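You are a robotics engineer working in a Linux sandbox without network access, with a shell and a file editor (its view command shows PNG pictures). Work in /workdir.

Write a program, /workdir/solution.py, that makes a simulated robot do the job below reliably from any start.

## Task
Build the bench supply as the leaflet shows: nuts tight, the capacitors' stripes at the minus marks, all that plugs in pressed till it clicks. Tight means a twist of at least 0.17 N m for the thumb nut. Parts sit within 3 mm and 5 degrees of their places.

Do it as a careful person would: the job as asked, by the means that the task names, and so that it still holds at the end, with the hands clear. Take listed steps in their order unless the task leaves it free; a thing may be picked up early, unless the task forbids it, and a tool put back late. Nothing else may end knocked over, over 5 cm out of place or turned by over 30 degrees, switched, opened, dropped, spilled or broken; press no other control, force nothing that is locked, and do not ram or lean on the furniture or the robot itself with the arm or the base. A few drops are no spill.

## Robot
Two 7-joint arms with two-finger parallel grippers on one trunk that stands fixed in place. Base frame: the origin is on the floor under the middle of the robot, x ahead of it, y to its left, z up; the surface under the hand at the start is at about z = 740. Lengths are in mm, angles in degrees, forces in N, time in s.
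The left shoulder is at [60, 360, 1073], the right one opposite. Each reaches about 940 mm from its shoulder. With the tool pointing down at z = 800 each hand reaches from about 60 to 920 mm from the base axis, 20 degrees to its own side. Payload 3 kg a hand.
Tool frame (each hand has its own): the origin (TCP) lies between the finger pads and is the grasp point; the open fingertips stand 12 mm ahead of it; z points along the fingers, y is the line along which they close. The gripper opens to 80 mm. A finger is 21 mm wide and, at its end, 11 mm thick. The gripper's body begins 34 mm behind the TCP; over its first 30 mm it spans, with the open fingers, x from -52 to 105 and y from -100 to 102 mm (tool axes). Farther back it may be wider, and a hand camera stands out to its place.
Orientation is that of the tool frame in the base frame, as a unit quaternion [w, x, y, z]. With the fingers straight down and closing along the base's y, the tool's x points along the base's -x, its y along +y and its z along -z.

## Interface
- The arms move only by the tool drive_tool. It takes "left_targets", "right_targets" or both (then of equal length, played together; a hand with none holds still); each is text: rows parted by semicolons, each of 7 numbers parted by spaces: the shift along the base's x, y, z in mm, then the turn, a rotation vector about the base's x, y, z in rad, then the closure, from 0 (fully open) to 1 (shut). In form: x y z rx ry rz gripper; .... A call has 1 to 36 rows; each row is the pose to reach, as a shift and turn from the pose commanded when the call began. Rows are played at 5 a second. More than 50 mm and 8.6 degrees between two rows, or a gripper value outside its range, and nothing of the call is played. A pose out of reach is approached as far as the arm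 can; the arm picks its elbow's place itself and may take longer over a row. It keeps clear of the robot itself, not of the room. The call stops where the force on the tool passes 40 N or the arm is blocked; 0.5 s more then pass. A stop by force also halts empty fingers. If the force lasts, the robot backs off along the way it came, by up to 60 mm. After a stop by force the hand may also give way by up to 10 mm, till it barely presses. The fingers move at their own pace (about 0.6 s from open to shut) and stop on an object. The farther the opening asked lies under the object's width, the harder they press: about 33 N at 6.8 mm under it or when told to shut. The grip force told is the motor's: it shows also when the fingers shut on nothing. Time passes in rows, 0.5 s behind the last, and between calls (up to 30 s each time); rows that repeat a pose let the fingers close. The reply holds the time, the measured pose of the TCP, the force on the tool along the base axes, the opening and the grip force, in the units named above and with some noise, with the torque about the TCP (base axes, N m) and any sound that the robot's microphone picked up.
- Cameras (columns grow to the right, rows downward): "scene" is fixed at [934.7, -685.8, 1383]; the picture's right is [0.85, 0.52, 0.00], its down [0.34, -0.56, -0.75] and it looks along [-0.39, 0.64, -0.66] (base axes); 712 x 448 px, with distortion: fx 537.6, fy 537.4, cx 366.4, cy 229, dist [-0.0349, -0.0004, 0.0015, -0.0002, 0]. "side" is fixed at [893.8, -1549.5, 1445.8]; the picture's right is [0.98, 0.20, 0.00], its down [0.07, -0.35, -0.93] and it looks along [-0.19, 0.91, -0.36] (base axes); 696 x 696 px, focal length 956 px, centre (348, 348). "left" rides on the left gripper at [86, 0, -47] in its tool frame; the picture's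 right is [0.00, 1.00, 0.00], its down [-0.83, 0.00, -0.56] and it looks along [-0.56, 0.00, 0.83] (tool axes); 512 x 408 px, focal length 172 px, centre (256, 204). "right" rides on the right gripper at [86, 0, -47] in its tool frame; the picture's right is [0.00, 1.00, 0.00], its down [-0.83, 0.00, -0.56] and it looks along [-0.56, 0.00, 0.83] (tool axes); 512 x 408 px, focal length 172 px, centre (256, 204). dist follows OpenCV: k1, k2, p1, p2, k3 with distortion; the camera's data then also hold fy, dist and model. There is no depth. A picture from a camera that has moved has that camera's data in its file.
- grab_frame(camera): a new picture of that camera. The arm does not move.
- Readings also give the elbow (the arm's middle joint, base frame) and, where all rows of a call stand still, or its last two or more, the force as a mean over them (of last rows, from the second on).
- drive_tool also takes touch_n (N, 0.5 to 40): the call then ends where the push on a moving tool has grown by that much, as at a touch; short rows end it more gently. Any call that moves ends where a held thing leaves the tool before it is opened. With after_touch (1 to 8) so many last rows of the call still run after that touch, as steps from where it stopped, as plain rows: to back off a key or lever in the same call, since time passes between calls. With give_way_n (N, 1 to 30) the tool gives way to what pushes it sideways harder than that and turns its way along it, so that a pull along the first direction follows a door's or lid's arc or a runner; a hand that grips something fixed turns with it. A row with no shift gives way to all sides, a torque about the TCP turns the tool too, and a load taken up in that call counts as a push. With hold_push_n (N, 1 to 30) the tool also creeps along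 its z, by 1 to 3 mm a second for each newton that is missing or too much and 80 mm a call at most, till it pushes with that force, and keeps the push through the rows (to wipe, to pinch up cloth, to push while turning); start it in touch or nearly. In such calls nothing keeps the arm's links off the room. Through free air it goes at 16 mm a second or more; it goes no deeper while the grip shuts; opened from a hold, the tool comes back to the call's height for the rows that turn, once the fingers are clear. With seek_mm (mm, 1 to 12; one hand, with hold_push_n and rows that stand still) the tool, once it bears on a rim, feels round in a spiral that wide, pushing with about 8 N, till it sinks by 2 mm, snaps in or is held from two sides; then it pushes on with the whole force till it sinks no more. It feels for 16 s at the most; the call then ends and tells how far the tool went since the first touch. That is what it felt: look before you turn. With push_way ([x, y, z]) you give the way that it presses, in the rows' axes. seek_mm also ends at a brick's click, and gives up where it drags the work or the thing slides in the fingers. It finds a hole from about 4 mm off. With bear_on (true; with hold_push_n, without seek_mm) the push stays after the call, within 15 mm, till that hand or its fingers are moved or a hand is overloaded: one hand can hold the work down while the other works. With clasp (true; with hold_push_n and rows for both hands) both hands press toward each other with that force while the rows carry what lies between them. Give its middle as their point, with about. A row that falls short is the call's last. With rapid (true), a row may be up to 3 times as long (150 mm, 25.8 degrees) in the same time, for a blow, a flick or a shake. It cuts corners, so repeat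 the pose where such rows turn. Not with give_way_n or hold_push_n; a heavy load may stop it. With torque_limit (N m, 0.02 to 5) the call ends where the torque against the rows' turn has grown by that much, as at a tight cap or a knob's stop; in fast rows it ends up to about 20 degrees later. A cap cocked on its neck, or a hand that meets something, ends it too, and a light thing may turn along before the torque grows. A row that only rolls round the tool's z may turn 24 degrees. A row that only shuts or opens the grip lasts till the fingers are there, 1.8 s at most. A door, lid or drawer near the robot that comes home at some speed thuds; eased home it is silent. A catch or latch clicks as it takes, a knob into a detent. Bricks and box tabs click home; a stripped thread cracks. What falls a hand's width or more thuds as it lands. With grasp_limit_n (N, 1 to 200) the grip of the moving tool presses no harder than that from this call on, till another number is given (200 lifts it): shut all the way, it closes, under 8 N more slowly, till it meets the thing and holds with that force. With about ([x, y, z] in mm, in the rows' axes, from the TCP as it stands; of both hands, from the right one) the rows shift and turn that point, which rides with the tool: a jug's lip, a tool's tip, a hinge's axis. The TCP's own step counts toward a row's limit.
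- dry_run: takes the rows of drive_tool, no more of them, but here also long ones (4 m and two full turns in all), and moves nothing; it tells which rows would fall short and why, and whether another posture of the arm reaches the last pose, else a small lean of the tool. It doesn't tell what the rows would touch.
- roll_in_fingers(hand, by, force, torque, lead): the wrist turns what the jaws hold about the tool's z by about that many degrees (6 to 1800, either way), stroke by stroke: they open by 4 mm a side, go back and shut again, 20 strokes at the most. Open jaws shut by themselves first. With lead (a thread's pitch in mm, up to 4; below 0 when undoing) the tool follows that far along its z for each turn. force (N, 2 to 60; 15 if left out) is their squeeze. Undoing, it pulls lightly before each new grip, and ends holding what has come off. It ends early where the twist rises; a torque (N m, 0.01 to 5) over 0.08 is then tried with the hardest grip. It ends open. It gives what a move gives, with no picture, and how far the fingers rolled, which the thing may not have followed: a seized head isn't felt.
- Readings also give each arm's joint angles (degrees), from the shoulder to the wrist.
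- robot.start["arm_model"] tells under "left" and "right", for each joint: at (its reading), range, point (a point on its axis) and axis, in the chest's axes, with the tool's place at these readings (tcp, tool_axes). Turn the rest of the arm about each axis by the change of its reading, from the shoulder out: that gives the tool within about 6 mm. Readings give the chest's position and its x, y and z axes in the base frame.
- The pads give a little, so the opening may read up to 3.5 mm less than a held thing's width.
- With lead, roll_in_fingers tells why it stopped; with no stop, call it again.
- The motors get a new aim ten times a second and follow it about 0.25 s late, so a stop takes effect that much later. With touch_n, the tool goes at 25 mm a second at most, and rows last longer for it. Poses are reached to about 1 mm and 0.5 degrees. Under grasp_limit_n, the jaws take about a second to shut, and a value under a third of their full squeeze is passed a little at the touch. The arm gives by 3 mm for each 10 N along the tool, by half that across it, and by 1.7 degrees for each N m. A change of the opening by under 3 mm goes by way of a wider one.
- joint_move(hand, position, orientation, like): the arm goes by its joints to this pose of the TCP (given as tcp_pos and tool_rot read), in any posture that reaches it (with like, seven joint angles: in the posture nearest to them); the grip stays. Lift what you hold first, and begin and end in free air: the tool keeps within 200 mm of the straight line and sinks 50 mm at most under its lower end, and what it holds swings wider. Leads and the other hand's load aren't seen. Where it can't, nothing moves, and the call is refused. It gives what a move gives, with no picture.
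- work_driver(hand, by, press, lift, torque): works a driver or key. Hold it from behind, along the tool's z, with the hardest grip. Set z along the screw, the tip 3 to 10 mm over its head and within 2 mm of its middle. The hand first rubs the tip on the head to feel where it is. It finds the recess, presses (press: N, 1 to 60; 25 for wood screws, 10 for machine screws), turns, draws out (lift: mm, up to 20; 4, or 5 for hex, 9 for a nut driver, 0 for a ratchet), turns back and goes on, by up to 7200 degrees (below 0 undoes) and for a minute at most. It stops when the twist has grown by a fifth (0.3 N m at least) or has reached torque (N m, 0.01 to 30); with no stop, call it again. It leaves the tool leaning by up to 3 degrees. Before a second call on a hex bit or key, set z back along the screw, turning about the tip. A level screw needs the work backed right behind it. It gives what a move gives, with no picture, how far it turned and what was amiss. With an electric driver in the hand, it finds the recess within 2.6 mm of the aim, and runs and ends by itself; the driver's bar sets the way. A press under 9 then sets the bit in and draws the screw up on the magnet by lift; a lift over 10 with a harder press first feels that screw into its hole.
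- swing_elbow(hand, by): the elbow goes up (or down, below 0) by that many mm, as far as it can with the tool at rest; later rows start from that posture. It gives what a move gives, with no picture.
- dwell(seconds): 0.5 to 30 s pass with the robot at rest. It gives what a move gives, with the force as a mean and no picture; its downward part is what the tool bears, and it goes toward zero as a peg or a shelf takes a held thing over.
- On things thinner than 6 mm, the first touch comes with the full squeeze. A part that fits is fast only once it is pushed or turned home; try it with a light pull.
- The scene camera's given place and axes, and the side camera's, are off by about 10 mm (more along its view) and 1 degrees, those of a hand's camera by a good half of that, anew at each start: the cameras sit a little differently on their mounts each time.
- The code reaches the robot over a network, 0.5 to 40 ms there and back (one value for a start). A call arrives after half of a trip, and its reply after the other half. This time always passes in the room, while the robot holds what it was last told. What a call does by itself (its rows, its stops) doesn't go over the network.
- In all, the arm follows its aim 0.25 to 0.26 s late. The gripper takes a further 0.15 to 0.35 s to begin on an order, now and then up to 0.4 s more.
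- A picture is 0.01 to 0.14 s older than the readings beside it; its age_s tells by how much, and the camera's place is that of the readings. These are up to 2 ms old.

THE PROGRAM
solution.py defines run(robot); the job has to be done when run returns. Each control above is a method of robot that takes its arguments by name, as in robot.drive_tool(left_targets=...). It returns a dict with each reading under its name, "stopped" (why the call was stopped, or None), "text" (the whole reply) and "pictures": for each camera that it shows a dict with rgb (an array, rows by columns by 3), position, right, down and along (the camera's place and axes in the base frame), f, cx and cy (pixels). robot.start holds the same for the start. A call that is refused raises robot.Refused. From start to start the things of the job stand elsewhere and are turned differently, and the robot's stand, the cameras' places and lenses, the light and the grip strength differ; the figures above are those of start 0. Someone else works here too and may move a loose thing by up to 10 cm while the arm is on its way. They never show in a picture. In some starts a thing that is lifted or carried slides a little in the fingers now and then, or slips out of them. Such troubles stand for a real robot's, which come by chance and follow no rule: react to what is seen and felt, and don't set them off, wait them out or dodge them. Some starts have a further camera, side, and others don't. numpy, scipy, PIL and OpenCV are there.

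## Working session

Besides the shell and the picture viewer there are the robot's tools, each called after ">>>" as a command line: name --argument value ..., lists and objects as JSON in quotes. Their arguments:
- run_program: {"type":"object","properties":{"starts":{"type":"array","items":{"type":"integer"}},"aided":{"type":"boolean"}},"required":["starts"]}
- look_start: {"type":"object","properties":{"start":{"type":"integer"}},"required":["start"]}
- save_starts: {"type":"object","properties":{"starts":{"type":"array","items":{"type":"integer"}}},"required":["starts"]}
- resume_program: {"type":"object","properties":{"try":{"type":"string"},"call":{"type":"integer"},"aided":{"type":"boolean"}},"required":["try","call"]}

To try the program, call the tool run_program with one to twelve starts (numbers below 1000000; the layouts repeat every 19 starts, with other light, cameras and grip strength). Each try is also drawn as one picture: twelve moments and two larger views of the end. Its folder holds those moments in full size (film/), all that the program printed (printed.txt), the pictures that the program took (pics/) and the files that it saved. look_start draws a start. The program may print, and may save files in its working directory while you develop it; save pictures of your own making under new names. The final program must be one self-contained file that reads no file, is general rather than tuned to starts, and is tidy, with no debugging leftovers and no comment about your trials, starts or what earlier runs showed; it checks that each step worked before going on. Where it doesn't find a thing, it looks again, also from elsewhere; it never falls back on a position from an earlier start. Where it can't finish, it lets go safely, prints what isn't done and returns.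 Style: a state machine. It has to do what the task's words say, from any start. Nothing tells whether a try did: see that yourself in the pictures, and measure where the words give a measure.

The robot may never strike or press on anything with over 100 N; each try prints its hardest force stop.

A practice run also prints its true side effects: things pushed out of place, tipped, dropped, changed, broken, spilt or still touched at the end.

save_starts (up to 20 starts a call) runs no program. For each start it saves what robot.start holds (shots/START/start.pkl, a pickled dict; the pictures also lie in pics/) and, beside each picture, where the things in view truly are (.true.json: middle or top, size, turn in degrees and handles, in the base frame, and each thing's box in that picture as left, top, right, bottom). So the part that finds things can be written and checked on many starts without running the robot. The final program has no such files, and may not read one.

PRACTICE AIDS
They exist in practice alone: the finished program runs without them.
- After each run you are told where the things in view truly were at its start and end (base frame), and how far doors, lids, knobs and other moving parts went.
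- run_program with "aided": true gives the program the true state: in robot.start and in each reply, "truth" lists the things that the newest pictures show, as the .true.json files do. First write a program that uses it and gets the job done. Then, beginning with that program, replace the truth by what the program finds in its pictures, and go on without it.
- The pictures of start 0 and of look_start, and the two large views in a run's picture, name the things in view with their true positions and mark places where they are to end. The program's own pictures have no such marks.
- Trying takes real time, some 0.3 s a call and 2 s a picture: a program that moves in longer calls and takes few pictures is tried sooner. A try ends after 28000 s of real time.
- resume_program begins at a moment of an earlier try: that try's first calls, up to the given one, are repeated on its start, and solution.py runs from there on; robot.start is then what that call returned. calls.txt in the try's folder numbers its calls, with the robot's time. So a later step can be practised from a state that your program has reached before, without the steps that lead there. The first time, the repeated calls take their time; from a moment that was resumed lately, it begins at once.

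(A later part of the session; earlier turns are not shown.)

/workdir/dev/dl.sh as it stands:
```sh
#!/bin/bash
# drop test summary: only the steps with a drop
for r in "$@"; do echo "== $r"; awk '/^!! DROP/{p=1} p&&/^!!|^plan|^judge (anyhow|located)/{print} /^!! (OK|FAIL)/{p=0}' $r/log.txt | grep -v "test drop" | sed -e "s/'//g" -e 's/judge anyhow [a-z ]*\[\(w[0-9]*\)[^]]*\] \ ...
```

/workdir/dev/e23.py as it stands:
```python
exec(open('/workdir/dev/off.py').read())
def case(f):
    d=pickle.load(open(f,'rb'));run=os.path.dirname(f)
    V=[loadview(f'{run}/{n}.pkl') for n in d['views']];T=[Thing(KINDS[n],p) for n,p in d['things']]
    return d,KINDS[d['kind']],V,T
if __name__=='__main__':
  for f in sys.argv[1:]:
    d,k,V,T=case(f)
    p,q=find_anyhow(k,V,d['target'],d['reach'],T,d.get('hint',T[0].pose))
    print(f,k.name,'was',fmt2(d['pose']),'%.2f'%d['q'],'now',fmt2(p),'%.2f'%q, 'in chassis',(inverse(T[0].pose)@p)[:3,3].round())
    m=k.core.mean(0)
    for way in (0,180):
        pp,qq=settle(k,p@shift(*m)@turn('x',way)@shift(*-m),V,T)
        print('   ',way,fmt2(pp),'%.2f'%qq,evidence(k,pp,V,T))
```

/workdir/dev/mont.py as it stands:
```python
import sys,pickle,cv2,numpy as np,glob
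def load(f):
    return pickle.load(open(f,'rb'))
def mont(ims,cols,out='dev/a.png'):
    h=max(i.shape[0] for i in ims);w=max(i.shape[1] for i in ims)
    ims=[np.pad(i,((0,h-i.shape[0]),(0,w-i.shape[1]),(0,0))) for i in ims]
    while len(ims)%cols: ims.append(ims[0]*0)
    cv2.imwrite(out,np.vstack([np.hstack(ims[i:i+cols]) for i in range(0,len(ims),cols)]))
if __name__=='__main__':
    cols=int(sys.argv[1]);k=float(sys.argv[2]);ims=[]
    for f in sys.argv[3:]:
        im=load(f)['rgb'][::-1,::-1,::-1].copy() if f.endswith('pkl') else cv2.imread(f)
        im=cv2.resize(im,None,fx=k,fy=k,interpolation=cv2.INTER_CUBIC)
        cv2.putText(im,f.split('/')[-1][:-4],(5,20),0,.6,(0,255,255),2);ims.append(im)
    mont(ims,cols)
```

```bash
cd /workdir; cat src/a_geom.py src/b_shapes.py; cat dev/e46.py dev/mk.py dev/ed.py dev/x40.py dev/x41.py
```

```text
"""Builds the bench supply: a state machine that finds, picks, sets and checks each part."""
import heapq
import itertools
import math
import re
from dataclasses import dataclass, field, replace
from enum import Enum
from functools import cache, cached_property

import cv2
import numpy as np
from scipy.ndimage import maximum_filter1d
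from scipy.optimize import least_squares
from scipy.spatial import ConvexHull, KDTree
from scipy.spatial.transform import Rotation

TABLE = 740.0
UP = np.array([0.0, 0.0, 1.0])


# ---------------------------------------------------------------- poses (4 x 4, mm, degrees)

def shift(x=0.0, y=0.0, z=0.0):
    pose = np.eye(4)
    pose[:3, 3] = x, y, z
    return pose


def spin(vector):
    pose = np.eye(4)
    pose[:3, :3] = Rotation.from_rotvec(vector).as_matrix()
    return pose


def turn(axis, degrees):
    i, j = {"x": (1, 2), "y": (2, 0), "z": (0, 1)}[axis]
    pose, cos, sin = np.eye(4), math.cos(math.radians(degrees)), math.sin(math.radians(degrees))
    pose[i, i], pose[i, j], pose[j, i], pose[j, j] = cos, -sin, sin, cos
    return pose


def placed(x, y, z, yaw=0.0):
    return shift(x, y, z) @ turn("z", yaw)


def moved(values):
    """A shift along and a turn about the three axes."""
    return shift(*values[:3]) @ spin(np.radians(values[3:]))


def raised(pose, height):
    return shift(z=height) @ pose


def inverse(pose):
    back = np.eye(4)
    back[:3, :3] = pose[:3, :3].T
    back[:3, 3] = -pose[:3, 3] @ pose[:3, :3]
    return back


def carry(pose, points):
    return np.asarray(points, float) @ pose[:3, :3].T + pose[:3, 3]


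def twist(start, goal):
    """The turn from start to goal, as a rotation vector in the base frame."""
    return Rotation.from_matrix(goal[:3, :3] @ start[:3, :3].T).as_rotvec()


def angle(start, goal):
    return math.degrees(np.linalg.norm(twist(start, goal)))


def distance(start, goal):
    return float(np.linalg.norm(goal[:3, 3] - start[:3, 3]))


def off_line(point, start, end):
    """How far the point is from the line that runs from start to end."""
    way = end - start
    return float(np.linalg.norm(start + way * np.clip((point - start) @ way / (way @ way + 1e-9), 0, 1) - point))


def between(start, goal, share):
    pose = spin(twist(start, goal) * share) @ start
    pose[:3, 3] = start[:3, 3] + (goal[:3, 3] - start[:3, 3]) * share
    return pose


def yaw_of(pose):
    return math.degrees(math.atan2(pose[1, 0] - pose[0, 1], pose[0, 0] + pose[1, 1]))


def tilt_of(pose):
    return math.degrees(math.acos(np.clip(pose[2, 2], -1, 1)))


def upright(pose):
    return tilt_of(pose) < 6


def wrap(degrees, period=360.0):
    return (degrees + period / 2) % period - period / 2


def pointing_down(yaw, lean=0.0, bank=0.0):
    """Fingers down, leaning ahead by lean and aside by bank; the camera is behind them, facing yaw."""
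    return turn("z", yaw) @ turn("x", bank) @ turn("y", 180 - lean)


def heading_of(tool):
    """The yaw, lean and bank that pointing_down would take for this pose of a tool."""
    return np.degrees([math.atan2(-tool[0, 1], tool[1, 1]), math.atan2(-tool[2, 0], -tool[2, 2]),
                       math.asin(np.clip(tool[2, 1], -1, 1))])


def drawn_back(tool, way):
    """The tool's pose after it has gone up this far in the plane between its fingers."""
    up = UP - tool[2, 1] * tool[:3, 1]
    return shift(*way * up / np.linalg.norm(up)) @ tool


# ---------------------------------------------------------------- shapes

def segment(start, end, spacing=3.0):
    start, end = np.array(start, float), np.array(end, float)
    length = np.linalg.norm(end - start)
    count = int(np.clip(length / spacing, 3, 16))
    along = (np.arange(count)[:, None] + 1) / (count + 1)
    return np.hstack([start + (end - start) * along, np.tile((end - start) / length, (count, 1))])


def circle(radius, z, at=(0, 0)):
    a = np.linspace(0, 2 * np.pi, int(np.clip(radius * 3, 4, 40)), endpoint=False)
    cos, sin = np.cos(a), np.sin(a)
    return np.c_[at[0] + radius * cos, at[1] + radius * sin, 0 * a + z, -sin, cos, 0 * a]


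def corners(size, at):
    return [(at[0] + i * size[0] / 2, at[1] + j * size[1] / 2)
            for i, j in ((-1, -1), (1, -1), (1, 1), (-1, 1))]


def rectangle(size, z, at=(0, 0)):
    c = corners(size, at)
    return np.vstack([segment((*c[i - 1], z), (*c[i], z)) for i in range(4)])


class Box:
    """An upright box. Edges are rows of a point and its tangent."""

    def __init__(self, size, low, high, at=(0, 0), drawn=True):
        self.size, self.low, self.high, self.at, self.drawn = size, low, high, at, drawn
        self.middle = np.array([*at, (low + high) / 2])
        self.half = np.array([*size, high - low]) / 2
        self.lines = np.vstack([rectangle(size, low, at), rectangle(size, high, at)]
                               + [segment((*c, low), (*c, high)) for c in corners(size, at)
                                  if high - low > 5])

    def edges(self, eye):
        return self.lines

    def hides(self, points, rays, margin):
        near = (self.middle - self.half - margin - points) / rays
        far = (self.middle + self.half + margin - points) / rays
        return np.maximum(np.minimum(near, far).max(1), 0) < np.minimum(np.maximum(near, far).min(1), 1)

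    def gap(self, points):
        out = np.abs(points - self.middle) - self.half
        return np.linalg.norm(np.maximum(out, 0), axis=1) + np.minimum(out.max(1), 0)

    def skin(self, spacing):
        axes = [np.linspace(-h, h, math.ceil(2 * h / spacing) + 1) for h in self.half]
        grid = np.stack(np.meshgrid(*axes), -1).reshape(-1, 3)
        return self.middle + grid[(np.abs(grid) > self.half - 1e-6).any(1)]

    def sections(self, first_yaw):
        """The yaws at which fingers can shut on it, with the length of the face they meet and its width."""
        return [(yaw, *(self.size[::-1] if yaw % 180 else self.size)) for yaw in range(0, 360, 90)]


class Cylinder:
    """An upright cylinder."""

    def __init__(self, radius, low, high, at=(0, 0), drawn=True):
        self.radius, self.low, self.high, self.at, self.drawn = radius, low, high, at, drawn
        self.lines = np.vstack([circle(radius, low, at), circle(radius, high, at)])

    def edges(self, eye):
        way = eye[:2] - self.at
        if self.high - self.low < 5 or np.hypot(*way) <= self.radius:
            return self.lines
        bearing, spread = math.atan2(way[1], way[0]), math.acos(self.radius / np.hypot(*way))
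        sides = [self.at + self.radius * np.array([math.cos(a), math.sin(a)])
                 for a in (bearing - spread, bearing + spread)]
        return np.vstack([self.lines] + [segment((*s, self.low), (*s, self.high), 2) for s in sides])

    def hides(self, points, rays, margin):
        flat = points[:, :2] - self.at
        a, b = (rays[:, :2] ** 2).sum(1), (flat * rays[:, :2]).sum(1)
        square = b * b - a * ((flat ** 2).sum(1) - (self.radius + margin) ** 2)
        root = np.sqrt(np.maximum(square, 0))
        low = (self.low - margin - points[:, 2]) / rays[:, 2]
        high = (self.high + margin - points[:, 2]) / rays[:, 2]
        enter = np.maximum(np.maximum((-b - root) / a, np.minimum(low, high)), 0)
        return (square > 0) & (enter < np.minimum(np.minimum((root - b) / a, np.maximum(low, high)), 1))

    def gap(self, points):
        out = np.c_[np.linalg.norm(points[:, :2] - self.at, axis=1) - self.radius,
                    np.maximum(self.low - points[:, 2], points[:, 2] - self.high)]
        return np.linalg.norm(np.maximum(out, 0), axis=1) + np.minimum(out.max(1), 0)

    def skin(self, spacing):
        heights = np.linspace(self.low, self.high, math.ceil((self.high - self.low) / spacing) + 1)
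        return np.vstack([circle(self.radius, z, self.at)[:, :3] for z in heights])

    def sections(self, first_yaw):
        return [(first_yaw + yaw, 0, 2 * self.radius) for yaw in range(0, 360, 20)]


class Ball:
    """A ball, for the round parts of the hand."""

    def __init__(self, radius, middle):
        self.radius, self.middle = radius, np.array(middle, float)

    def gap(self, points):
        return np.linalg.norm(points - self.middle, axis=1) - self.radius

    def skin(self, spacing):
        angles = np.linspace(0, np.pi, math.ceil(np.pi * self.radius / spacing) + 1)
        rings = [circle(self.radius * math.sin(a), self.radius * math.cos(a)) for a in angles]
        return self.middle + np.vstack(rings)[:, :3]


def hidden(solids, points, eye, margin):
    """Which points the solids, grown by the margin, hide from the eye."""
    rays = eye - points
    rays[np.abs(rays) < 1e-6] = 1e-6
    out = np.zeros(len(points), bool)
    for solid in solids:
        out |= solid.hides(points, rays, margin)
    return out


# simulate the whole recovery of a located drop case with the planner alone
exec(open('/workdir/dev/e31.py').read().rsplit("if __name__",1)[0])
def simulate(j,t,n=7):
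    j.bench.missing=lambda:[];left=len(j.todo);o=[];t0=time.time()
    while len(j.todo)==left and len(o)<n:
        j.located=t;s=j.choose()
        if s is State.DRAG:
            r=Planner(j.bench,j.arms,t,None).drag()
            if not r: o.append('STUCK');break
            t.pose=shift(*r[2])@t.pose;o.append('drag%s/%.0f'%((r[2]@j.bench.chassis.pose[:3,:3])[:2].round(),heading_of(r[1])[1]))
        elif s is State.PICK:
            o.append(short(j.plan));do(j);t.pose=levelled(t.kind,min((t.pose@f for f in t.kind.flips),key=tilt_of));o[-1]+=' t%.0f'%tilt_of(t.pose)
    return ('OK ' if len(j.todo)<left else 'FAIL ')+'; '.join(o)+' %.0fs'%(time.time()-t0)
if __name__=='__main__':
  for f in sys.argv[1:]:
    j,t,V=dropjob(f);print(f[5:],t.kind.name,fmt2(t.pose),simulate(j,t),flush=True)
import sys,glob,base64,zlib,pickle,re
s=''.join(open(f).read() for f in sorted(glob.glob('/workdir/src/*.py')))
S=[]
for a in sys.argv[1:]:
    if a.endswith('.pkl'):
        d=pickle.load(open(a,'rb'))
        if 'key' not in d: d['key']=pickle.load(open('/workdir/shots/%s/start.pkl'%re.search(r'start(\d+)',a)[1],'rb'))['left_tcp_pos']
        S.append(d)
    else: s+='\n'+open(f'/workdir/dev/{a}.py').read()
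if S: s+='\nimport base64,zlib,pickle\nSTATES=pickle.loads(zlib.decompress(base64.b64decode(%r)))\n'%base64.b64encode(zlib.compress(pickle.dumps(S)))
open('/workdir/solution.py','w').write(s.rstrip()+'\n')
def sub(f,a,b):
    f='/workdir/src/'+f.removesuffix('.py')+'.py' if '/' not in f else f
    s=open(f).read();assert s.count(a)==1,(f,a[:60],s.count(a));open(f,'w').write(s.replace(a,b))
def cut(f,a,b,new):
    "replace from the start of a up to (not including) b"
    f='/workdir/src/'+f.removesuffix('.py')+'.py' if '/' not in f else f
    s=open(f).read();assert s.count(a)==1,(f,a[:60],s.count(a));i=s.index(a);j=s.index(b,i) if b else len(s);open(f,'w').write(s[:i]+new+s[j:])
# practice only: lets parts fall in mid-carry to exercise the recovery; nuts are not tightened
CAP=globals().get('CAP2',4200)
DROP_P=globals().get('DROP_P',{RING:.0,BOARD:.0,PANEL:.5,SPACER:.5,DISC:.7})
_st=dict(n=None,t0=0,dropped=False,noway=0,gone=[],rng=None)
_carry=Job.carry;_choose=Job.choose;_finish=Job.finish
def carry2(j):
    s=_st;step=j.plan.step;arm=j.arm
    if s['rng'] is None: s['rng']=np.random.default_rng(int(abs(j.robot.start['left_tcp_pos'][0]*10)+j.arms[0].mount[0,3]*1000+50000))
    rng=s['rng']
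    if s['n']!=len(j.todo): s.update(n=len(j.todo),dropped=rng.random()>DROP_P.get(step.kind,1),noway=0,t0=j.robot.t,did=False)
    if not s['dropped']:
        s['dropped']=s['did']=True;s['t0']=j.robot.t
        rows=j.bench.route(arm,raised(j.goal(),step.entry+20),j.plan.thing,arm.held)
        k=int(min(rng.integers(2,11),len(rows)-2));rows=rows[:k+4]
        kw=arm.rows(rows);key=next(iter(kw));R=kw[key].split('; ')
        R=R[:k]+[' '.join(r.split()[:6]+['%.3f'%closure_for(j.plan.grasp.width+14)]) for r in R[k:]]
        arm.read(j.robot.drive_tool(**{key:'; '.join(R)}));arm.closure=closure_for(j.plan.grasp.width+14)
        log('!! DROP',step.kind.name,'row',k,'at',(arm.pose@arm.held)[:3,3].round())
        raise Slip('test drop')
    return _carry(j)
def skip(j,why):
    s=_st;step=j.todo[0];log('!! FAIL',step.kind.name,why,'%.0f s'%(j.robot.t-s['t0']))
    if step.kind in(SPACER,BOARD,PANEL,RING): return _finish(j)
    j.todo.pop(0);b=j.bench
    if not b.missing():
        t=j.located if j.located in b.things else b.loose(step.kind)[0];t.base=b.chassis
    else: b.things.append(Thing(step.kind,b.last_pose(step.kind) if why!='lost' else shift(-500,0,0),b.chassis))
    j.located,j.blocked,j.setbacks=None,[],0;j.sounds.clear();s.update(n=None,t0=j.robot.t,noway=0)
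    return State.CHOOSE
def choose2(j):
    s=_st
    if j.todo and s['n']==len(j.todo) and s.get('did'):
        if j.robot.t-s['t0']>520: return skip(j,'time')
        if s['noway']>=NOWAY: return skip(j,'noway')
        if j.setbacks>MOST_SETBACKS: return skip(j,'setbacks')
    try: return _choose(j)
    except Trouble as e:
        s['noway']+='no way' in str(e);raise
NOWAY=globals().get('NOWAY',1)
_locate=Job.locate
def locate2(j):
    r=_locate(j)
    return skip(j,'lost') if r is State.FINISH else r
_tick=Job.tick_off
def tick2(j,t):
    if _st.get('did') and _st['n']==len(j.todo): log('!! OK',t.kind.name,'%.0f s'%(j.robot.t-_st['t0']),'setbacks',j.setbacks)
    return _tick(j,t)
def fasten2(j):
    j.arm.held=None;return State.RELEASE
Job.carry=carry2;Job.choose=choose2;Job.locate=locate2;Job.tick_off=tick2;Job.fasten=fasten2
PLACES=4
import builtins
def print(*a,**k):
    if 'file' in k: builtins.print(*a,**k)
DROP_P={RING:.0,BOARD:.0,PANEL:.6,SPACER:.0,DISC:.7,NUT:.2,RELAY:.5,CAPACITOR:.6}
```

```bash
cd /workdir; cat dev/e31.py; cat dev/trace.py; ls runs/036_start225/ runs/036_start226 | tr '\n' ' '
```

```text
# planner on a located drop case
exec(open('/workdir/dev/d3.py').read().split("if __name__")[0])
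exec(open('/workdir/dev/e23.py').read().split("if __name__")[0].split('\n',1)[1])
def dropjob(f,pose=None):
    d,k,V,T=case(f);run=os.path.dirname(f);st=sorted(glob.glob(run+'/st_*.pkl'),key=os.path.getmtime);st=[s for s in st if os.path.getmtime(s)<=os.path.getmtime(f)] or st
    j=job(sorted(st)[0]);j.todo=leaflet_steps();b=j.bench;b.things=T;b.chassis=T[0]
    while j.todo[0].kind is not k: j.todo.pop(0)
    for t in T:
        if t.kind is k: t.base=T[0]
    t=b.found(k,d['pose'] if pose is None else pose,V)
    if t is None: print('not oriented');t=Thing(k,d['pose']);T.append(t)
    j.located=t;return j,t,V
def draw(j,t,half=150):
    im=np.full((800,800,3),255,np.uint8);s=400/half;c=t.pose[:2,3];F=turn('z',yaw_of(j.bench.chassis.pose))[:2,:2]
    for o in j.bench.things:
        for p in o.skin():
            x,y=(p[:2]-c)@F*s;g=int(np.clip(200-3*(p[2]-TABLE),0,200));cv2.circle(im,(int(400+x),int(400-y)),1,(0,0,255) if o is t else (g,g,0),-1)
    return im
if __name__=='__main__':
  ims=[]
  for f in sys.argv[1:]:
    j,t,V=dropjob(f);P=Planner(j.bench,j.arms,t,j.todo[0]);G=grasps_for(t.kind,t.pose);print(f,t.kind.name,fmt2(t.pose),len(G),'grasps')
    Q=[]
    for g in G:
        for a in j.arms:
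            T=t.pose@g.approach;Q.append((j.bench.room(a,T,g.span+5,P.obstacles,10.),a.comfort(T),a.side,heading_of(T).round(),g.width,[(o.kind.name,round(r,1)) for o in j.bench.others(t) for r in[j.bench.room(a,T,g.span+5,o.skin(),10.)] if r<2 and len(G)<60]))
    for r in sorted(Q,key=lambda r:-r[0]+100*(r[1]<0))[:6]: print('   room %.1f comfort %.2f'%r[:2],*r[2:])
    ims.append(cv2.resize(draw(j,t),None,fx=.6,fy=.6,interpolation=cv2.INTER_AREA))
  mont(ims,3,'/workdir/dev/a.png')
def dump_state(j,f):
    b=j.bench;pickle.dump(dict(key=j.robot.start['left_tcp_pos'],things=[(t.kind.name,t.pose,b.things.index(t.base) if t.base else None) for t in b.things],leaflet=b.leaflet,outline=b.outline,holes=[(t.kind.name,t.pose) for t in b.holes],seen={k.name:p for k,p in b.last_seen.items()},mounts={a.side:a.mount for a in j.arms},colours={a.side:a.bench_colour for a in j.arms},todo=len(j.todo),arm=j.arm.side,plugged=[b.things.index(t) for _,t in j.plugged],sounds=list(j.sounds)),open(f,'wb'))
def load_state(j,S):
    K={v.name:v for v in globals().values() if isinstance(v,Kind) and v not in(STRIPED,FINS_UP)};T=[Thing(K[n],p) for n,p,_ in S['things']]
    for t,(_,_,i) in zip(T,S['things']): t.base=None if i is None else T[i]
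    b=j.bench=Bench(T[0]);b.things=T;b.leaflet=S['leaflet'];b.outline=S['outline'];b.holes=[Thing(K[n],p) for n,p in S['holes']];b.last_seen={K[n]:p for n,p in S['seen'].items()};j.todo=j.todo[len(j.todo)-S['todo']:]
    j.plugged=[(min((s for s in leaflet_steps() if s.kind is T[i].kind),key=lambda s:distance(b.seat(s),T[i].pose)),T[i]) for i in S['plugged']];j.sounds+=S['sounds']
    for a in j.arms: a.mount=S['mounts'][a.side];a.bench_colour=S['colours'][a.side]
    j.arms.sort(key=lambda a:a.side!=S['arm'])
def plan_text(j,p):
    g=p.grasp;return '%s %s %s score %.2f ease %.2f/%.2f w %.0f skew %d z %.0f lean %.0f->%.0f bank %.0f yaw %.0f->%.0f open %d/%d cost %.2f %s'%(p.thing.kind.name,p.step.fixing.name,p.arm.side,p.score,p.pick.ease,p.end.ease,g.width,g.skew,g.pose[2,3],p.pick.stance[4],p.end.stance[4],p.pick.stance[5],p.pick.stance[3],p.end.stance[3],round(p.pick.opening),round(p.end.opening),g.cost,fmt2(p.thing.pose))
def fmt2(T): return '[%.1f %.1f %.1f | yaw %.1f tilt %.1f]'%(T[0,3],T[1,3],T[2,3]-TABLE,yaw_of(T),tilt_of(T))
def _wrap_state(name):
    f=getattr(Job,name)
    def g(self,*a):
        t0=time.process_time()
        if self.robot.t>globals().get('CAP',1500) and name=='choose': log('!! CAP');return State.FINISH
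        log('>>',name,self.todo[0].kind.name if self.todo else '')
        try: r=f(self,*a)
        except Exception as e: log('!! TROUBLE',name,repr(e));raise
        if name in('choose','recover') and self.plan and r in(State.PICK,State.CARRY): log('plan',plan_text(self,self.plan),'cpu %.0f'%(time.process_time()-t0))
        if name=='survey':
            log('stock',[(t.kind.name,fmt(t.pose)) for t in self.bench.things if t.base is None],'missing',[k.name for k in self.bench.missing()],'cpu %.0f'%(time.process_time()-t0),'call',self.robot.n)
        if name=='locate' and self.located: log('judge located',self.located.kind.name,fmt2(self.located.pose))
        if name in('survey','check'): dump_state(self,'st_%03d.pkl'%self.robot.n)
        return r
    setattr(Job,name,g)
for _s in State:
    if _s is not State.DONE: _wrap_state(_s.value)
import sys
_fit=fit
def fit(kind,pose,views,others=(),freedom=None,axes=None,**k):
    p,q=_fit(kind,pose,views,others,freedom,axes,**k);who=sys._getframe(1).f_code.co_name
    if who.startswith(('check','follow')) or who=='<genexpr>' and sys._getframe(3).f_code.co_name=='check_hold':
        A=axes if axes is not None else pose;d=(carry(p,kind.middle)-carry(pose,kind.middle))@A[:3,:3];r=np.degrees(twist(pose,p))@A[:3,:3]
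        log('fit',who.replace('<genexpr>','check_slid'),kind.name,d.round(1),r.round(1),'%.2f'%q)
    return p,q
_judge=judge
def judge(kind,pose,views,others):
    p,q=_judge(kind,pose,views,others);who=sys._getframe(1).f_code.co_name
    if who in('pick','shows'): log('judge',who,kind.name,(inverse(pose)@p)[:3,3].round(1),'%.1f'%wrap(yaw_of(p)-yaw_of(pose)),'%.2f'%q)
    return p,q
_anyhow=find_anyhow
def find_anyhow(kind,views,target,reach,others,hint):
    t0=time.process_time();p,q=_anyhow(kind,views,target,reach,others,hint);log('judge anyhow',kind.name,[v.name[:4] for v in views],target.round(),reach,fmt2(p),carry(p,kind.middle).round(),'%.2f'%q,'cpu %.0f'%(time.process_time()-t0))
    pickle.dump(dict(kind=kind.name,views=[v.name for v in views],target=target,reach=reach,hint=hint,things=[(t.kind.name,t.pose) for t in others],pose=p,q=q),open('any_%s.pkl'%views[0].name[:4],'wb'));return p,q
_drive=Arm.drive;_job=[None]
def _drive2(self,*a,**k):
    r=_drive(self,*a,**k);j=_job[0]
    if j and self.held is not None and j.plan and ('touch_n' in k or 'hold_push_n' in k):
        S=j.bench.seat(j.plan.step);e=self.pose@self.held;log('      err',((e-S)[:3,3]@turn('z',yaw_of(j.bench.chassis.pose))[:3,:3]).round(1),(np.degrees(twist(S,e))@S[:3,:3]).round(1))
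    return r
Arm.drive=_drive2
def make_job(robot):
    j=_job[0]=Job(Spy(robot))
    near=[S for S in globals().get('STATES',[]) if np.linalg.norm(np.array(S['key'])-robot.start['left_tcp_pos'])<2 or robot.start['time']>1]
    if near:
        load_state(j,near[0]);j.survey=lambda:State.CHOOSE
        if robot.start['time']<1:
            j.arms[1].swing(j.arms[1].home,HOME_POSTURE);j.unwind()
    return j
_hp=Bench.hiding_places
Bench.hiding_places=lambda s,k:_hp(s,k)[:globals().get('PLACES',6)]
def run(robot):
    j=make_job(robot);j.run();log('END',len(j.todo),j.sounds)
runs/036_start225/: any_w032.pkl any_w036.pkl any_w040.pkl any_w044.pkl any_w053.pkl any_w057.pkl any_w065.pkl any_w069.pkl any_w073.pkl any_w077.pkl any_w081.pkl any_w085.pkl any_w089.pkl any_w096.pkl any_w100.pkl any_w104.pkl any_w108.pkl any_w112.pkl any_w116.pkl any_w120.pkl any_w125.pkl any_w129.pkl any_w134.pkl any_w138.pkl any_w142.pkl any_w146.pkl any_w151.pkl any_w155.pkl any_w159.pkl any_w163.pkl any_w167.pkl any_w171.pkl any_w175.pkl any_w179.pkl any_w184.pkl any_w188.pkl any_w193.pkl any_w197.pkl any_w202.pkl any_w208.pkl any_w213.pkl any_w218.pkl any_w225.pkl any_w229.pkl any_w235.pkl any_w244.pkl any_w253.pkl any_w257.pkl any_w261.pkl any_w265.pkl any_w269.pkl any_w273.pkl any_w277.pkl any_w281.pkl any_w285.pkl any_w289.pkl any_w293.pkl any_w297.pkl any_w301.pkl any_w305.pkl calls.txt film film.png joints.txt log.txt pics printed.txt solution.py st_042.pkl st_059.pkl st_075.pkl st_091.pkl st_107.pkl st_166.pkl st_182.pkl st_222.pkl st_243.pkl st_327.pkl st_649.pkl st_726.pkl st_767.pkl st_809.pkl st_861.pkl w001_right.pkl w002_right.pkl w003_right.pkl w004_right.pkl w005_right.pkl w006_right.pkl w007_right.pkl w008_right.pkl w009_right.pkl w010_left.pkl w011_left.pkl w012_left.pkl w013_left.pkl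 w014_left.pkl w015_left.pkl w016_left.pkl w017_left.pkl w018_left.pkl w019_left.pkl w020_left.pkl w021_left.pkl w022_left.pkl w023_left.pkl w024_left.pkl w025_left.pkl w026_left.pkl w027_left.pkl w028_left.pkl w029_left.pkl w030_left.pkl w031_left.pkl w032_left.pkl w033_left.pkl w034_left.pkl w035_left.pkl w036_left.pkl w037_left.pkl w038_left.pkl w039_left.pkl w040_left.pkl w041_left.pkl w042_left.pkl w043_left.pkl w044_left.pkl w045_left.pkl w046_left.pkl w047_left.pkl w048_left.pkl w049_left.pkl w050_left.pkl w051_left.pkl w052_left.pkl w053_left.pkl w054_left.pkl w055_left.pkl w056_left.pkl w057_left.pkl w058_left.pkl w059_left.pkl w060_left.pkl w061_left.pkl w062_right.pkl w063_right.pkl w064_right.pkl w065_right.pkl w066_right.pkl w067_right.pkl w068_right.pkl w069_right.pkl w070_right.pkl w071_right.pkl w072_right.pkl w073_right.pkl w074_right.pkl w075_right.pkl w076_right.pkl w077_right.pkl w078_right.pkl w079_right.pkl w080_right.pkl w081_right.pkl w082_right.pkl w083_right.pkl w084_right.pkl w085_right.pkl w086_right.pkl w087_right.pkl w088_right.pkl w089_right.pkl w090_right.pkl w091_right.pkl w092_right.pkl w093_right.pkl w094_right.pkl w095_right.pkl w096_right.pkl w097_right.pkl w098_right.pkl w099_right.pkl w100_right.pkl w101_right.pkl w102_right.pkl w103_right.pkl w104_right.pkl w105_right.pkl w106_right.pkl w107_right.pkl w108_right.pkl w109_right.pkl w110_right.pkl w111_right.pkl w112_right.pkl w113_right.pkl w114_right.pkl w115_right.pkl w116_right.pkl w117_right.pkl w118_right.pkl w119_right.pkl w120_right.pkl w121_right.pkl w122_right.pkl w123_right.pkl w124_right.pkl w125_right.pkl w126_right.pkl w127_right.pkl w128_right.pkl w129_right.pkl w130_right.pkl w131_right.pkl w132_right.pkl w133_right.pkl w134_right.pkl w135_right.pkl w136_right.pkl w137_right.pkl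 w138_right.pkl w139_right.pkl w140_right.pkl w141_right.pkl w142_right.pkl w143_right.pkl w144_right.pkl w145_right.pkl w146_right.pkl w147_right.pkl w148_right.pkl w149_right.pkl w150_right.pkl w151_right.pkl w152_right.pkl w153_right.pkl w154_right.pkl w155_right.pkl w156_right.pkl w157_right.pkl w158_right.pkl w159_right.pkl w160_right.pkl w161_right.pkl w162_right.pkl w163_right.pkl w164_right.pkl w165_right.pkl w166_right.pkl w167_right.pkl w168_right.pkl w169_right.pkl w170_right.pkl w171_right.pkl w172_right.pkl w173_right.pkl w174_right.pkl w175_right.pkl w176_right.pkl w177_right.pkl w178_right.pkl w179_right.pkl w180_right.pkl w181_right.pkl w182_right.pkl w183_right.pkl w184_right.pkl w185_right.pkl w186_right.pkl w187_right.pkl w188_right.pkl w189_right.pkl w190_right.pkl w191_right.pkl w192_right.pkl w193_right.pkl w194_right.pkl w195_right.pkl w196_right.pkl w197_right.pkl w198_right.pkl w199_right.pkl w200_right.pkl w201_right.pkl w202_right.pkl w203_right.pkl w204_right.pkl w205_right.pkl w206_right.pkl w207_right.pkl w208_right.pkl w209_right.pkl w210_right.pkl w211_right.pkl w212_right.pkl w213_right.pkl w214_right.pkl w215_right.pkl w216_right.pkl w217_right.pkl w218_right.pkl w219_right.pkl w220_right.pkl w221_right.pkl w222_right.pkl w223_right.pkl w224_right.pkl w225_right.pkl w226_right.pkl w227_right.pkl w228_right.pkl w229_right.pkl w230_right.pkl w231_right.pkl w232_right.pkl w233_right.pkl w234_right.pkl w235_right.pkl w236_right.pkl w237_right.pkl w238_right.pkl w239_right.pkl w240_right.pkl w241_right.pkl w242_right.pkl w243_right.pkl w244_right.pkl w245_right.pkl w246_right.pkl w247_right.pkl w248_right.pkl w249_right.pkl w250_right.pkl w251_right.pkl w252_right.pkl w253_right.pkl w254_right.pkl w255_right.pkl w256_right.pkl w257_right.pkl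 w258_right.pkl w259_right.pkl w260_right.pkl w261_right.pkl w262_right.pkl w263_right.pkl w264_right.pkl w265_right.pkl w266_right.pkl w267_right.pkl w268_right.pkl w269_right.pkl w270_right.pkl w271_right.pkl w272_right.pkl w273_right.pkl w274_right.pkl w275_right.pkl w276_right.pkl w277_right.pkl w278_right.pkl w279_right.pkl w280_right.pkl w281_right.pkl w282_right.pkl w283_right.pkl w284_right.pkl w285_right.pkl w286_right.pkl w287_right.pkl w288_right.pkl w289_right.pkl w290_right.pkl w291_right.pkl w292_right.pkl w293_right.pkl w294_right.pkl w295_right.pkl w296_right.pkl w297_right.pkl w298_right.pkl w299_right.pkl w300_right.pkl w301_right.pkl w302_right.pkl w303_right.pkl w304_right.pkl w305_right.pkl w306_right.pkl w307_right.pkl w308_right.pkl  runs/036_start226: any_w032.pkl any_w036.pkl any_w040.pkl any_w059.pkl any_w063.pkl any_w068.pkl any_w072.pkl any_w076.pkl any_w080.pkl any_w086.pkl any_w090.pkl any_w096.pkl any_w100.pkl any_w106.pkl any_w110.pkl any_w114.pkl any_w118.pkl any_w122.pkl any_w126.pkl any_w131.pkl any_w135.pkl any_w139.pkl any_w143.pkl any_w148.pkl any_w152.pkl any_w157.pkl any_w161.pkl any_w167.pkl any_w171.pkl any_w176.pkl any_w180.pkl any_w186.pkl any_w190.pkl any_w195.pkl any_w200.pkl any_w211.pkl any_w215.pkl any_w219.pkl any_w223.pkl any_w227.pkl any_w231.pkl any_w235.pkl any_w239.pkl any_w243.pkl any_w247.pkl any_w251.pkl any_w255.pkl any_w259.pkl any_w263.pkl any_w267.pkl any_w271.pkl any_w275.pkl calls.txt film film.png joints.txt log.txt pics printed.txt solution.py st_042.pkl st_058.pkl st_074.pkl st_090.pkl st_106.pkl st_162.pkl st_177.pkl st_192.pkl st_207.pkl st_229.pkl st_247.pkl st_265.pkl st_419.pkl st_624.pkl st_694.pkl st_793.pkl w001_right.pkl w002_right.pkl w003_right.pkl w004_right.pkl w005_right.pkl w006_right.pkl w007_right.pkl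 w008_right.pkl w009_right.pkl w010_left.pkl w011_left.pkl w012_left.pkl w013_left.pkl w014_left.pkl w015_left.pkl w016_left.pkl w017_left.pkl w018_left.pkl w019_left.pkl w020_left.pkl w021_left.pkl w022_left.pkl w023_left.pkl w024_left.pkl w025_left.pkl w026_left.pkl w027_left.pkl w028_left.pkl w029_left.pkl w030_left.pkl w031_left.pkl w032_left.pkl w033_left.pkl w034_left.pkl w035_left.pkl w036_left.pkl w037_left.pkl w038_left.pkl w039_left.pkl w040_left.pkl w041_left.pkl w042_left.pkl w043_left.pkl w044_left.pkl w045_left.pkl w046_left.pkl w047_left.pkl w048_left.pkl w049_left.pkl w050_left.pkl w051_left.pkl w052_right.pkl w053_right.pkl w054_right.pkl w055_right.pkl w056_right.pkl w057_right.pkl w058_right.pkl w059_right.pkl w060_right.pkl w061_right.pkl w062_right.pkl w063_right.pkl w064_right.pkl w065_right.pkl w066_right.pkl w067_right.pkl w068_right.pkl w069_right.pkl w070_right.pkl w071_right.pkl w072_right.pkl w073_right.pkl w074_right.pkl w075_right.pkl w076_right.pkl w077_right.pkl w078_right.pkl w079_right.pkl w080_right.pkl w081_right.pkl w082_right.pkl w083_right.pkl w084_right.pkl w085_right.pkl w086_right.pkl w087_right.pkl w088_right.pkl w089_right.pkl w090_right.pkl w091_right.pkl w092_right.pkl w093_right.pkl w094_right.pkl w095_right.pkl w096_right.pkl w097_right.pkl w098_right.pkl w099_right.pkl w100_right.pkl w101_right.pkl w102_right.pkl w103_right.pkl w104_right.pkl w105_right.pkl w106_right.pkl w107_right.pkl w108_right.pkl w109_right.pkl w110_right.pkl w111_right.pkl w112_right.pkl w113_right.pkl w114_right.pkl w115_right.pkl w116_right.pkl w117_right.pkl w118_right.pkl w119_right.pkl w120_right.pkl w121_right.pkl w122_right.pkl w123_right.pkl w124_right.pkl w125_right.pkl w126_right.pkl w127_right.pkl w128_right.pkl w129_right.pkl w130_right.pkl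 w131_right.pkl w132_right.pkl w133_right.pkl w134_right.pkl w135_right.pkl w136_right.pkl w137_right.pkl w138_right.pkl w139_right.pkl w140_right.pkl w141_right.pkl w142_right.pkl w143_right.pkl w144_right.pkl w145_right.pkl w146_right.pkl w147_right.pkl w148_right.pkl w149_right.pkl w150_right.pkl w151_right.pkl w152_right.pkl w153_right.pkl w154_right.pkl w155_right.pkl w156_left.pkl w157_left.pkl w158_left.pkl w159_left.pkl w160_left.pkl w161_left.pkl w162_left.pkl w163_left.pkl w164_left.pkl w165_right.pkl w166_right.pkl w167_right.pkl w168_right.pkl w169_right.pkl w170_right.pkl w171_right.pkl w172_right.pkl w173_right.pkl w174_right.pkl w175_right.pkl w176_right.pkl w177_right.pkl w178_right.pkl w179_right.pkl w180_right.pkl w181_right.pkl w182_right.pkl w183_right.pkl w184_right.pkl w185_right.pkl w186_right.pkl w187_right.pkl w188_right.pkl w189_right.pkl w190_right.pkl w191_right.pkl w192_right.pkl w193_right.pkl w194_right.pkl w195_right.pkl w196_right.pkl w197_right.pkl w198_right.pkl w199_right.pkl w200_right.pkl w201_right.pkl w202_right.pkl w203_right.pkl w204_right.pkl w205_right.pkl w206_right.pkl w207_right.pkl w208_right.pkl w209_right.pkl w210_right.pkl w211_right.pkl w212_right.pkl w213_right.pkl w214_right.pkl w215_right.pkl w216_right.pkl w217_right.pkl w218_right.pkl w219_right.pkl w220_right.pkl w221_right.pkl w222_right.pkl w223_right.pkl w224_right.pkl w225_right.pkl w226_right.pkl w227_right.pkl w228_right.pkl w229_right.pkl w230_right.pkl w231_right.pkl w232_right.pkl w233_right.pkl w234_right.pkl w235_right.pkl w236_right.pkl w237_right.pkl w238_right.pkl w239_right.pkl w240_right.pkl w241_right.pkl w242_right.pkl w243_right.pkl w244_right.pkl w245_right.pkl w246_right.pkl w247_right.pkl w248_right.pkl w249_right.pkl w250_right.pkl w251_right.pkl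 w252_right.pkl w253_right.pkl w254_right.pkl w255_left.pkl w256_left.pkl w257_left.pkl w258_left.pkl w259_right.pkl w260_right.pkl w261_right.pkl w262_right.pkl w263_right.pkl w264_right.pkl w265_right.pkl w266_right.pkl w267_right.pkl w268_right.pkl w269_right.pkl w270_right.pkl w271_right.pkl w272_right.pkl w273_right.pkl w274_right.pkl w275_right.pkl w276_right.pkl w277_right.pkl w278_right.pkl 
```

```bash
cd /workdir; cat dev/e24.py; cat dev/ev.py; cat dev/off.py
```

```text
exec(open('/workdir/dev/e23.py').read().split("if __name__")[0])
ims=[]
for f in sys.argv[1:]:
    d,k,V,T=case(f)
    p=d['pose'] if os.environ.get('OLD') else find_anyhow(k,V,d['target'],d['reach'],T,d.get('hint',T[0].pose))[0]
    for v in V:
        c=v.project(carry(p,k.middle));r=int(k.span*v.focal/np.linalg.norm(v.eye-carry(p,k.middle))*1.7)+4
        s=300/(2*r);M=np.array([[s,0,150-s*c[0]],[0,s,150-s*c[1]]]);im=cv2.warpAffine(v.rgb[...,::-1],M,(300,300),flags=cv2.INTER_CUBIC)
        for a in edge_pixels(v,k,p,T)[1]: cv2.circle(im,tuple((M@np.r_[a[:2],1]).round().astype(int).tolist()),1,(255,0,255),-1)
        im=im[::-1,::-1].copy();cv2.putText(im,v.name,(3,14),0,.5,(0,255,255),1);ims.append(im)
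mont(ims,4,'/workdir/dev/a.png')
# find_anyhow against truth on the aided drop runs:  ev.py [kind ...]  (OLD=1: logged result)
exec(open('/workdir/dev/e23.py').read().split("if __name__")[0])
import collections,multiprocessing
NAME={globals()[v[0]].name:k for k,v in TR.items()}
def truth_of(f,d):
    tr=None
    for n in d['views']: tr=pickle.load(open(os.path.dirname(f)+f'/{n}.pkl','rb')).get('truth') or tr
    k=d['kind'];c=[t for t in tr or [] if t['name']==NAME.get(k)]
    known=[carry(p,KINDS[k].middle) for n,p in d['things'] if n==k]
    c=[t for t in c if all(np.linalg.norm(t['centre']-m)>8 for m in known)]
    return c[0] if len(c)==1 else None
def one(f):
    d,k,V,T=case(f);t=truth_of(f,d);t0=time.time()
    p,q=(d['pose'],d['q']) if os.environ.get('OLD') else find_anyhow(k,V,d['target'],d['reach'],T,d.get('hint',T[0].pose))
    e=np.linalg.norm(carry(p,k.middle)-t['centre']);dt=abs(tilt_of(p)-t.get('tilt',0))
    if k in (SPACER,RING): dt=min(dt,abs(180-tilt_of(p)-t.get('tilt',0)))
    if k is FAN: dt=0
    off=np.abs((np.array(t['centre'])-d['target'])[:2]).max()
    return f,k.name,e,dt,q,off<d['reach'] and t['centre'][2]>735,t.get('tilt',0),time.time()-t0
if __name__=='__main__':
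    F=[]
    for f in sorted(glob.glob('runs/03[23]_*/any_*.pkl')+glob.glob('runs/03[5-9]_*/any_*.pkl')):
        d=pickle.load(open(f,'rb'))
        if (len(sys.argv)<2 or any(a in d['kind'] for a in sys.argv[1:])) and truth_of(f,d) and not ('033_start107' in f and f[-8:]>'w105'): F.append(f)
    S=collections.defaultdict(collections.Counter);R=[]
    for r in multiprocessing.Pool(int(os.environ.get('NP',2))).imap(one,F,1):
        R.append(r);f,k,e,dt,q,inside,tilt,t=r;sys.stdout.flush()
        ok=e<3.2 and dt<14;c=('right' if ok else 'WRONG' if inside else 'absent')+('' if q>SURE else '?');S[k][c]+=1
        if c not in('right','absent?') or os.environ.get('ALL'): print(f[5:-4],k,c,'err %.1f dtilt %.0f q %.2f tilt %d'%(e,dt,q,tilt))
    for k in S: print(k,dict(S[k]))
    print('cpu',np.mean([r[-1] for r in R]))
import glob,sys,os,json
sys.path.insert(0,'/workdir/dev')
for _f in sorted(glob.glob('/workdir/src/*.py')): exec(compile(open(_f).read(),_f,'exec'))
exec(open('/workdir/dev/hook.py').read())
from mont import mont
def loadview(f,mount=None):
    d=pickle.load(open(f,'rb'))
    if 'told' in d:
        T=d['told'];v=View(dict(rgb=d['rgb'],f=d['f'],cx=256,cy=204,position=T[:3,3],right=T[:3,0],down=T[:3,1],along=T[:3,2]),d['tool'],d['opening'],inverse(T)@d['pose'] if mount is None else mount,d.get('bench',np.zeros(3)))
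    else:
        w,x,y,z=d['rot'];T=shift(*d['tcp']);T[:3,:3]=Rotation.from_quat([x,y,z,w]).as_matrix();v=View(d,T,d.get('opening') or 80,mount,np.zeros(3))
    v.name=os.path.basename(f)[:-4];return v
def oldviews(d):
    V={}
    for h in('left','right'):
        x=np.load(f'{d}/cal_{h}.npy');V[h]=[loadview(f,shift(*x[:3])@spin(x[3:])) for f in sorted(glob.glob(f'{d}/v*_{h}.pkl'))]
    return V
def W(run,n,mount=None): return loadview(glob.glob(f'/workdir/runs/{run}/w{n:03d}_*.pkl')[0],mount)
def show(run,ns,cols=3,k=1,crop=None):
    ims=[]
    for n in ns:
        v=W(run,n);im=v.rgb[::-1,::-1,::-1]
        if crop: im=im[crop[1]:crop[3],crop[0]:crop[2]]
        im=cv2.resize(im,None,fx=k,fy=k,interpolation=cv2.INTER_CUBIC);cv2.putText(im,v.name,(3,14),0,.5,(0,255,255),1);ims.append(im)
    mont(ims,cols,'/workdir/dev/a.png')
KINDS={v.name:v for v in list(globals().values()) if isinstance(v,Kind) and v not in(STRIPED,FINS_UP)}
def ortho(V,F,half,z,step=1.0,things=()):
    A=Area(V,F,half,step);P=A.points(z).astype(np.float32);tot=0;ws=1e-9
    for v in V:
        px=v.project(P);w=(v.worth(P)*v.shows(px))**2;tot=tot+v.sample(px)*w[...,None]*np.exp(5-v.bench_colour[2])**(1 if v.bench_colour[2] else 0);ws=ws+w
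    im=(tot/ws[...,None]).clip(0,255).astype(np.uint8)[...,::-1].copy()
    for t in things:
        for p in carry(inverse(F)@t.pose,t.kind.outline[:,:3]): cv2.circle(im,(int(round((p[0]+half[0])/step)),int(round((p[1]+half[1])/step))),0,(255,0,255),-1)
    return im[::-1].copy()
def fmt2(T): return '[%.1f %.1f %.1f | yaw %.1f tilt %.1f]'%(T[0,3],T[1,3],T[2,3]-TABLE,yaw_of(T),tilt_of(T))
```

```bash
cd /workdir; export OMP_NUM_THREADS=1; python3 dev/e31.py runs/036_start225/any_w257.pkl runs/036_start225/any_w301.pkl runs/036_start226/any_w227.pkl 2>&1 | cut -c1-200; cp dev/a.png dev/b.png; OLD=1 python3 dev/e24.py runs/036_start225/any_w257.pkl runs/036_start226/any_w227.pkl runs/036_start226/any_w235.pkl
```

```text
runs/036_start225/any_w257.pkl blue knob [720.6 -167.4 9.7 | yaw 156.6 tilt 86.0] 90 grasps
   room -4.4 comfort 1.00 right [60. 15.  0.] 20.4 []
   room -4.7 comfort 0.06 right [-120.   15.    0.] 20.4 []
   room -4.8 comfort 0.13 right [-120.   25.    0.] 20.4 []
   room -4.8 comfort 1.00 right [ 60. -15.   0.] 20.4 []
   room -4.8 comfort 0.08 right [-120.  -15.    0.] 20.4 []
   room -4.9 comfort 1.00 right [ 60. -30.   0.] 20.4 []
runs/036_start225/any_w301.pkl blue knob [704.7 -175.0 10.7 | yaw -106.2 tilt 90.0] 89 grasps
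   room -5.2 comfort 0.25 right [-112.    0.   -0.] 20.4 []
   room -5.3 comfort 0.22 right [-112.    0.   -0.] 20.4 []
   room -5.3 comfort 0.62 right [-112.  -46.   -0.] 20.4 []
   room -5.4 comfort 1.00 right [68. 15. -0.] 20.4 []
   room -5.4 comfort 0.48 right [-112.  -30.   -0.] 20.4 []
   room -5.7 comfort 1.00 right [68.  0. -0.] 20.4 []
runs/036_start226/any_w227.pkl panel [672.0 -84.2 21.5 | yaw -18.5 tilt 59.4] 0 grasps
```

View /workdir/dev/b.png

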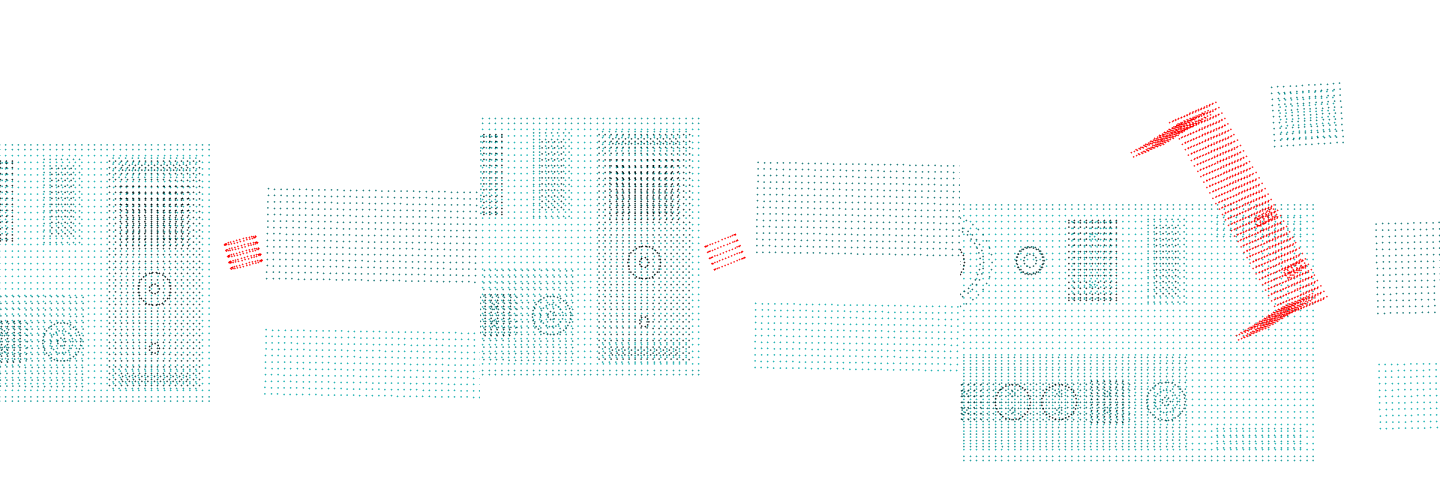

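View /workdir/dev/a.png

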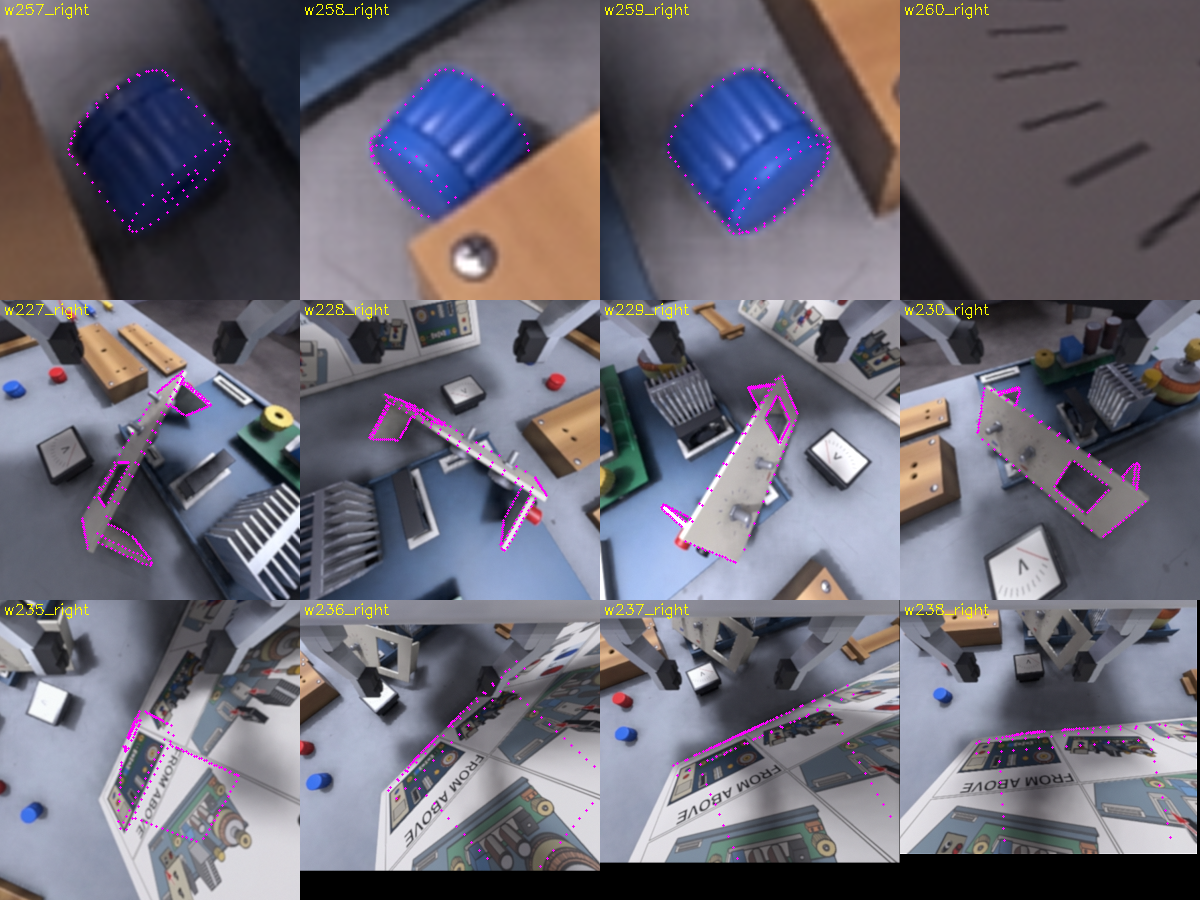

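```bash
cd /workdir; cat dev/dl2.sh; for s in 224 225 226 227; do echo == $s; grep -E "!! (DROP|OK|FAIL)" runs/036_start$s/log.txt | cut -c1-80 | grep -A1 -E "DROP (fuse|blue|red|panel)" ; done
```

```text
#!/bin/bash
W=165 dev/dl.sh "$@" | sed -e 's/ ease [^ ]*//; s/ open [^ ]* cost [^ ]*//; s/ bank -\?0 / /; s/ could not be taken as it lay//' | awk '/^  plan/{sub(/ \[.*/,"")} /^  any/{sub(/ \[[^|]*\| yaw [^ ]*/,"")} /^!! DROP/{if(b)printf "%s",b; b=$0"\n";n=0;next} /^!! OK/{ if($NF<=2) print $0; else printf "%s%s\n",b,$0; b="";next} /^!! FAIL/{printf "%s%s\n",b,$0;b="";next} /^==/{if(b)printf "%s",b;b="";print;next} {b=b $0 "\n"} END{printf "%s",b}'
== 224
!! DROP fuse carrier row 8 at [645. -43. 827.]
!! OK fuse carrier 460 s setbacks 4
--
!! DROP panel row 3 at [691.  -5. 808.]
!! OK panel 83 s setbacks 1
--
!! DROP red knob row 6 at [ 698. -133.  822.]
!! OK red knob 205 s setbacks 3
!! DROP blue knob row 5 at [ 866. -133.  830.]
!! OK blue knob 68 s setbacks 1
== 225
!! DROP fuse carrier row 4 at [ 691. -120.  816.]
!! FAIL fuse carrier lost 415 s
--
!! DROP panel row 3 at [696. -39. 783.]
!! OK panel 81 s setbacks 1
--
!! DROP red knob row 2 at [788. -43. 787.]
!! OK red knob 74 s setbacks 1
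!! DROP blue knob row 8 at [ 634. -177.  829.]
!! FAIL blue knob time 542 s
== 226
!! DROP fuse carrier row 5 at [ 671. -105.  818.]
!! OK fuse carrier 528 s setbacks 6
--
!! DROP panel row 8 at [ 657. -145.  781.]
!! FAIL panel time 527 s
== 227
!! DROP fuse carrier row 9 at [633. -23. 828.]
!! FAIL fuse carrier time 563 s
--
!! DROP red knob row 2 at [776. -90. 805.]
!! OK red knob 84 s setbacks 10
!! DROP blue knob row 10 at [ 637. -154.  825.]
!! OK blue knob 73 s setbacks 1
```

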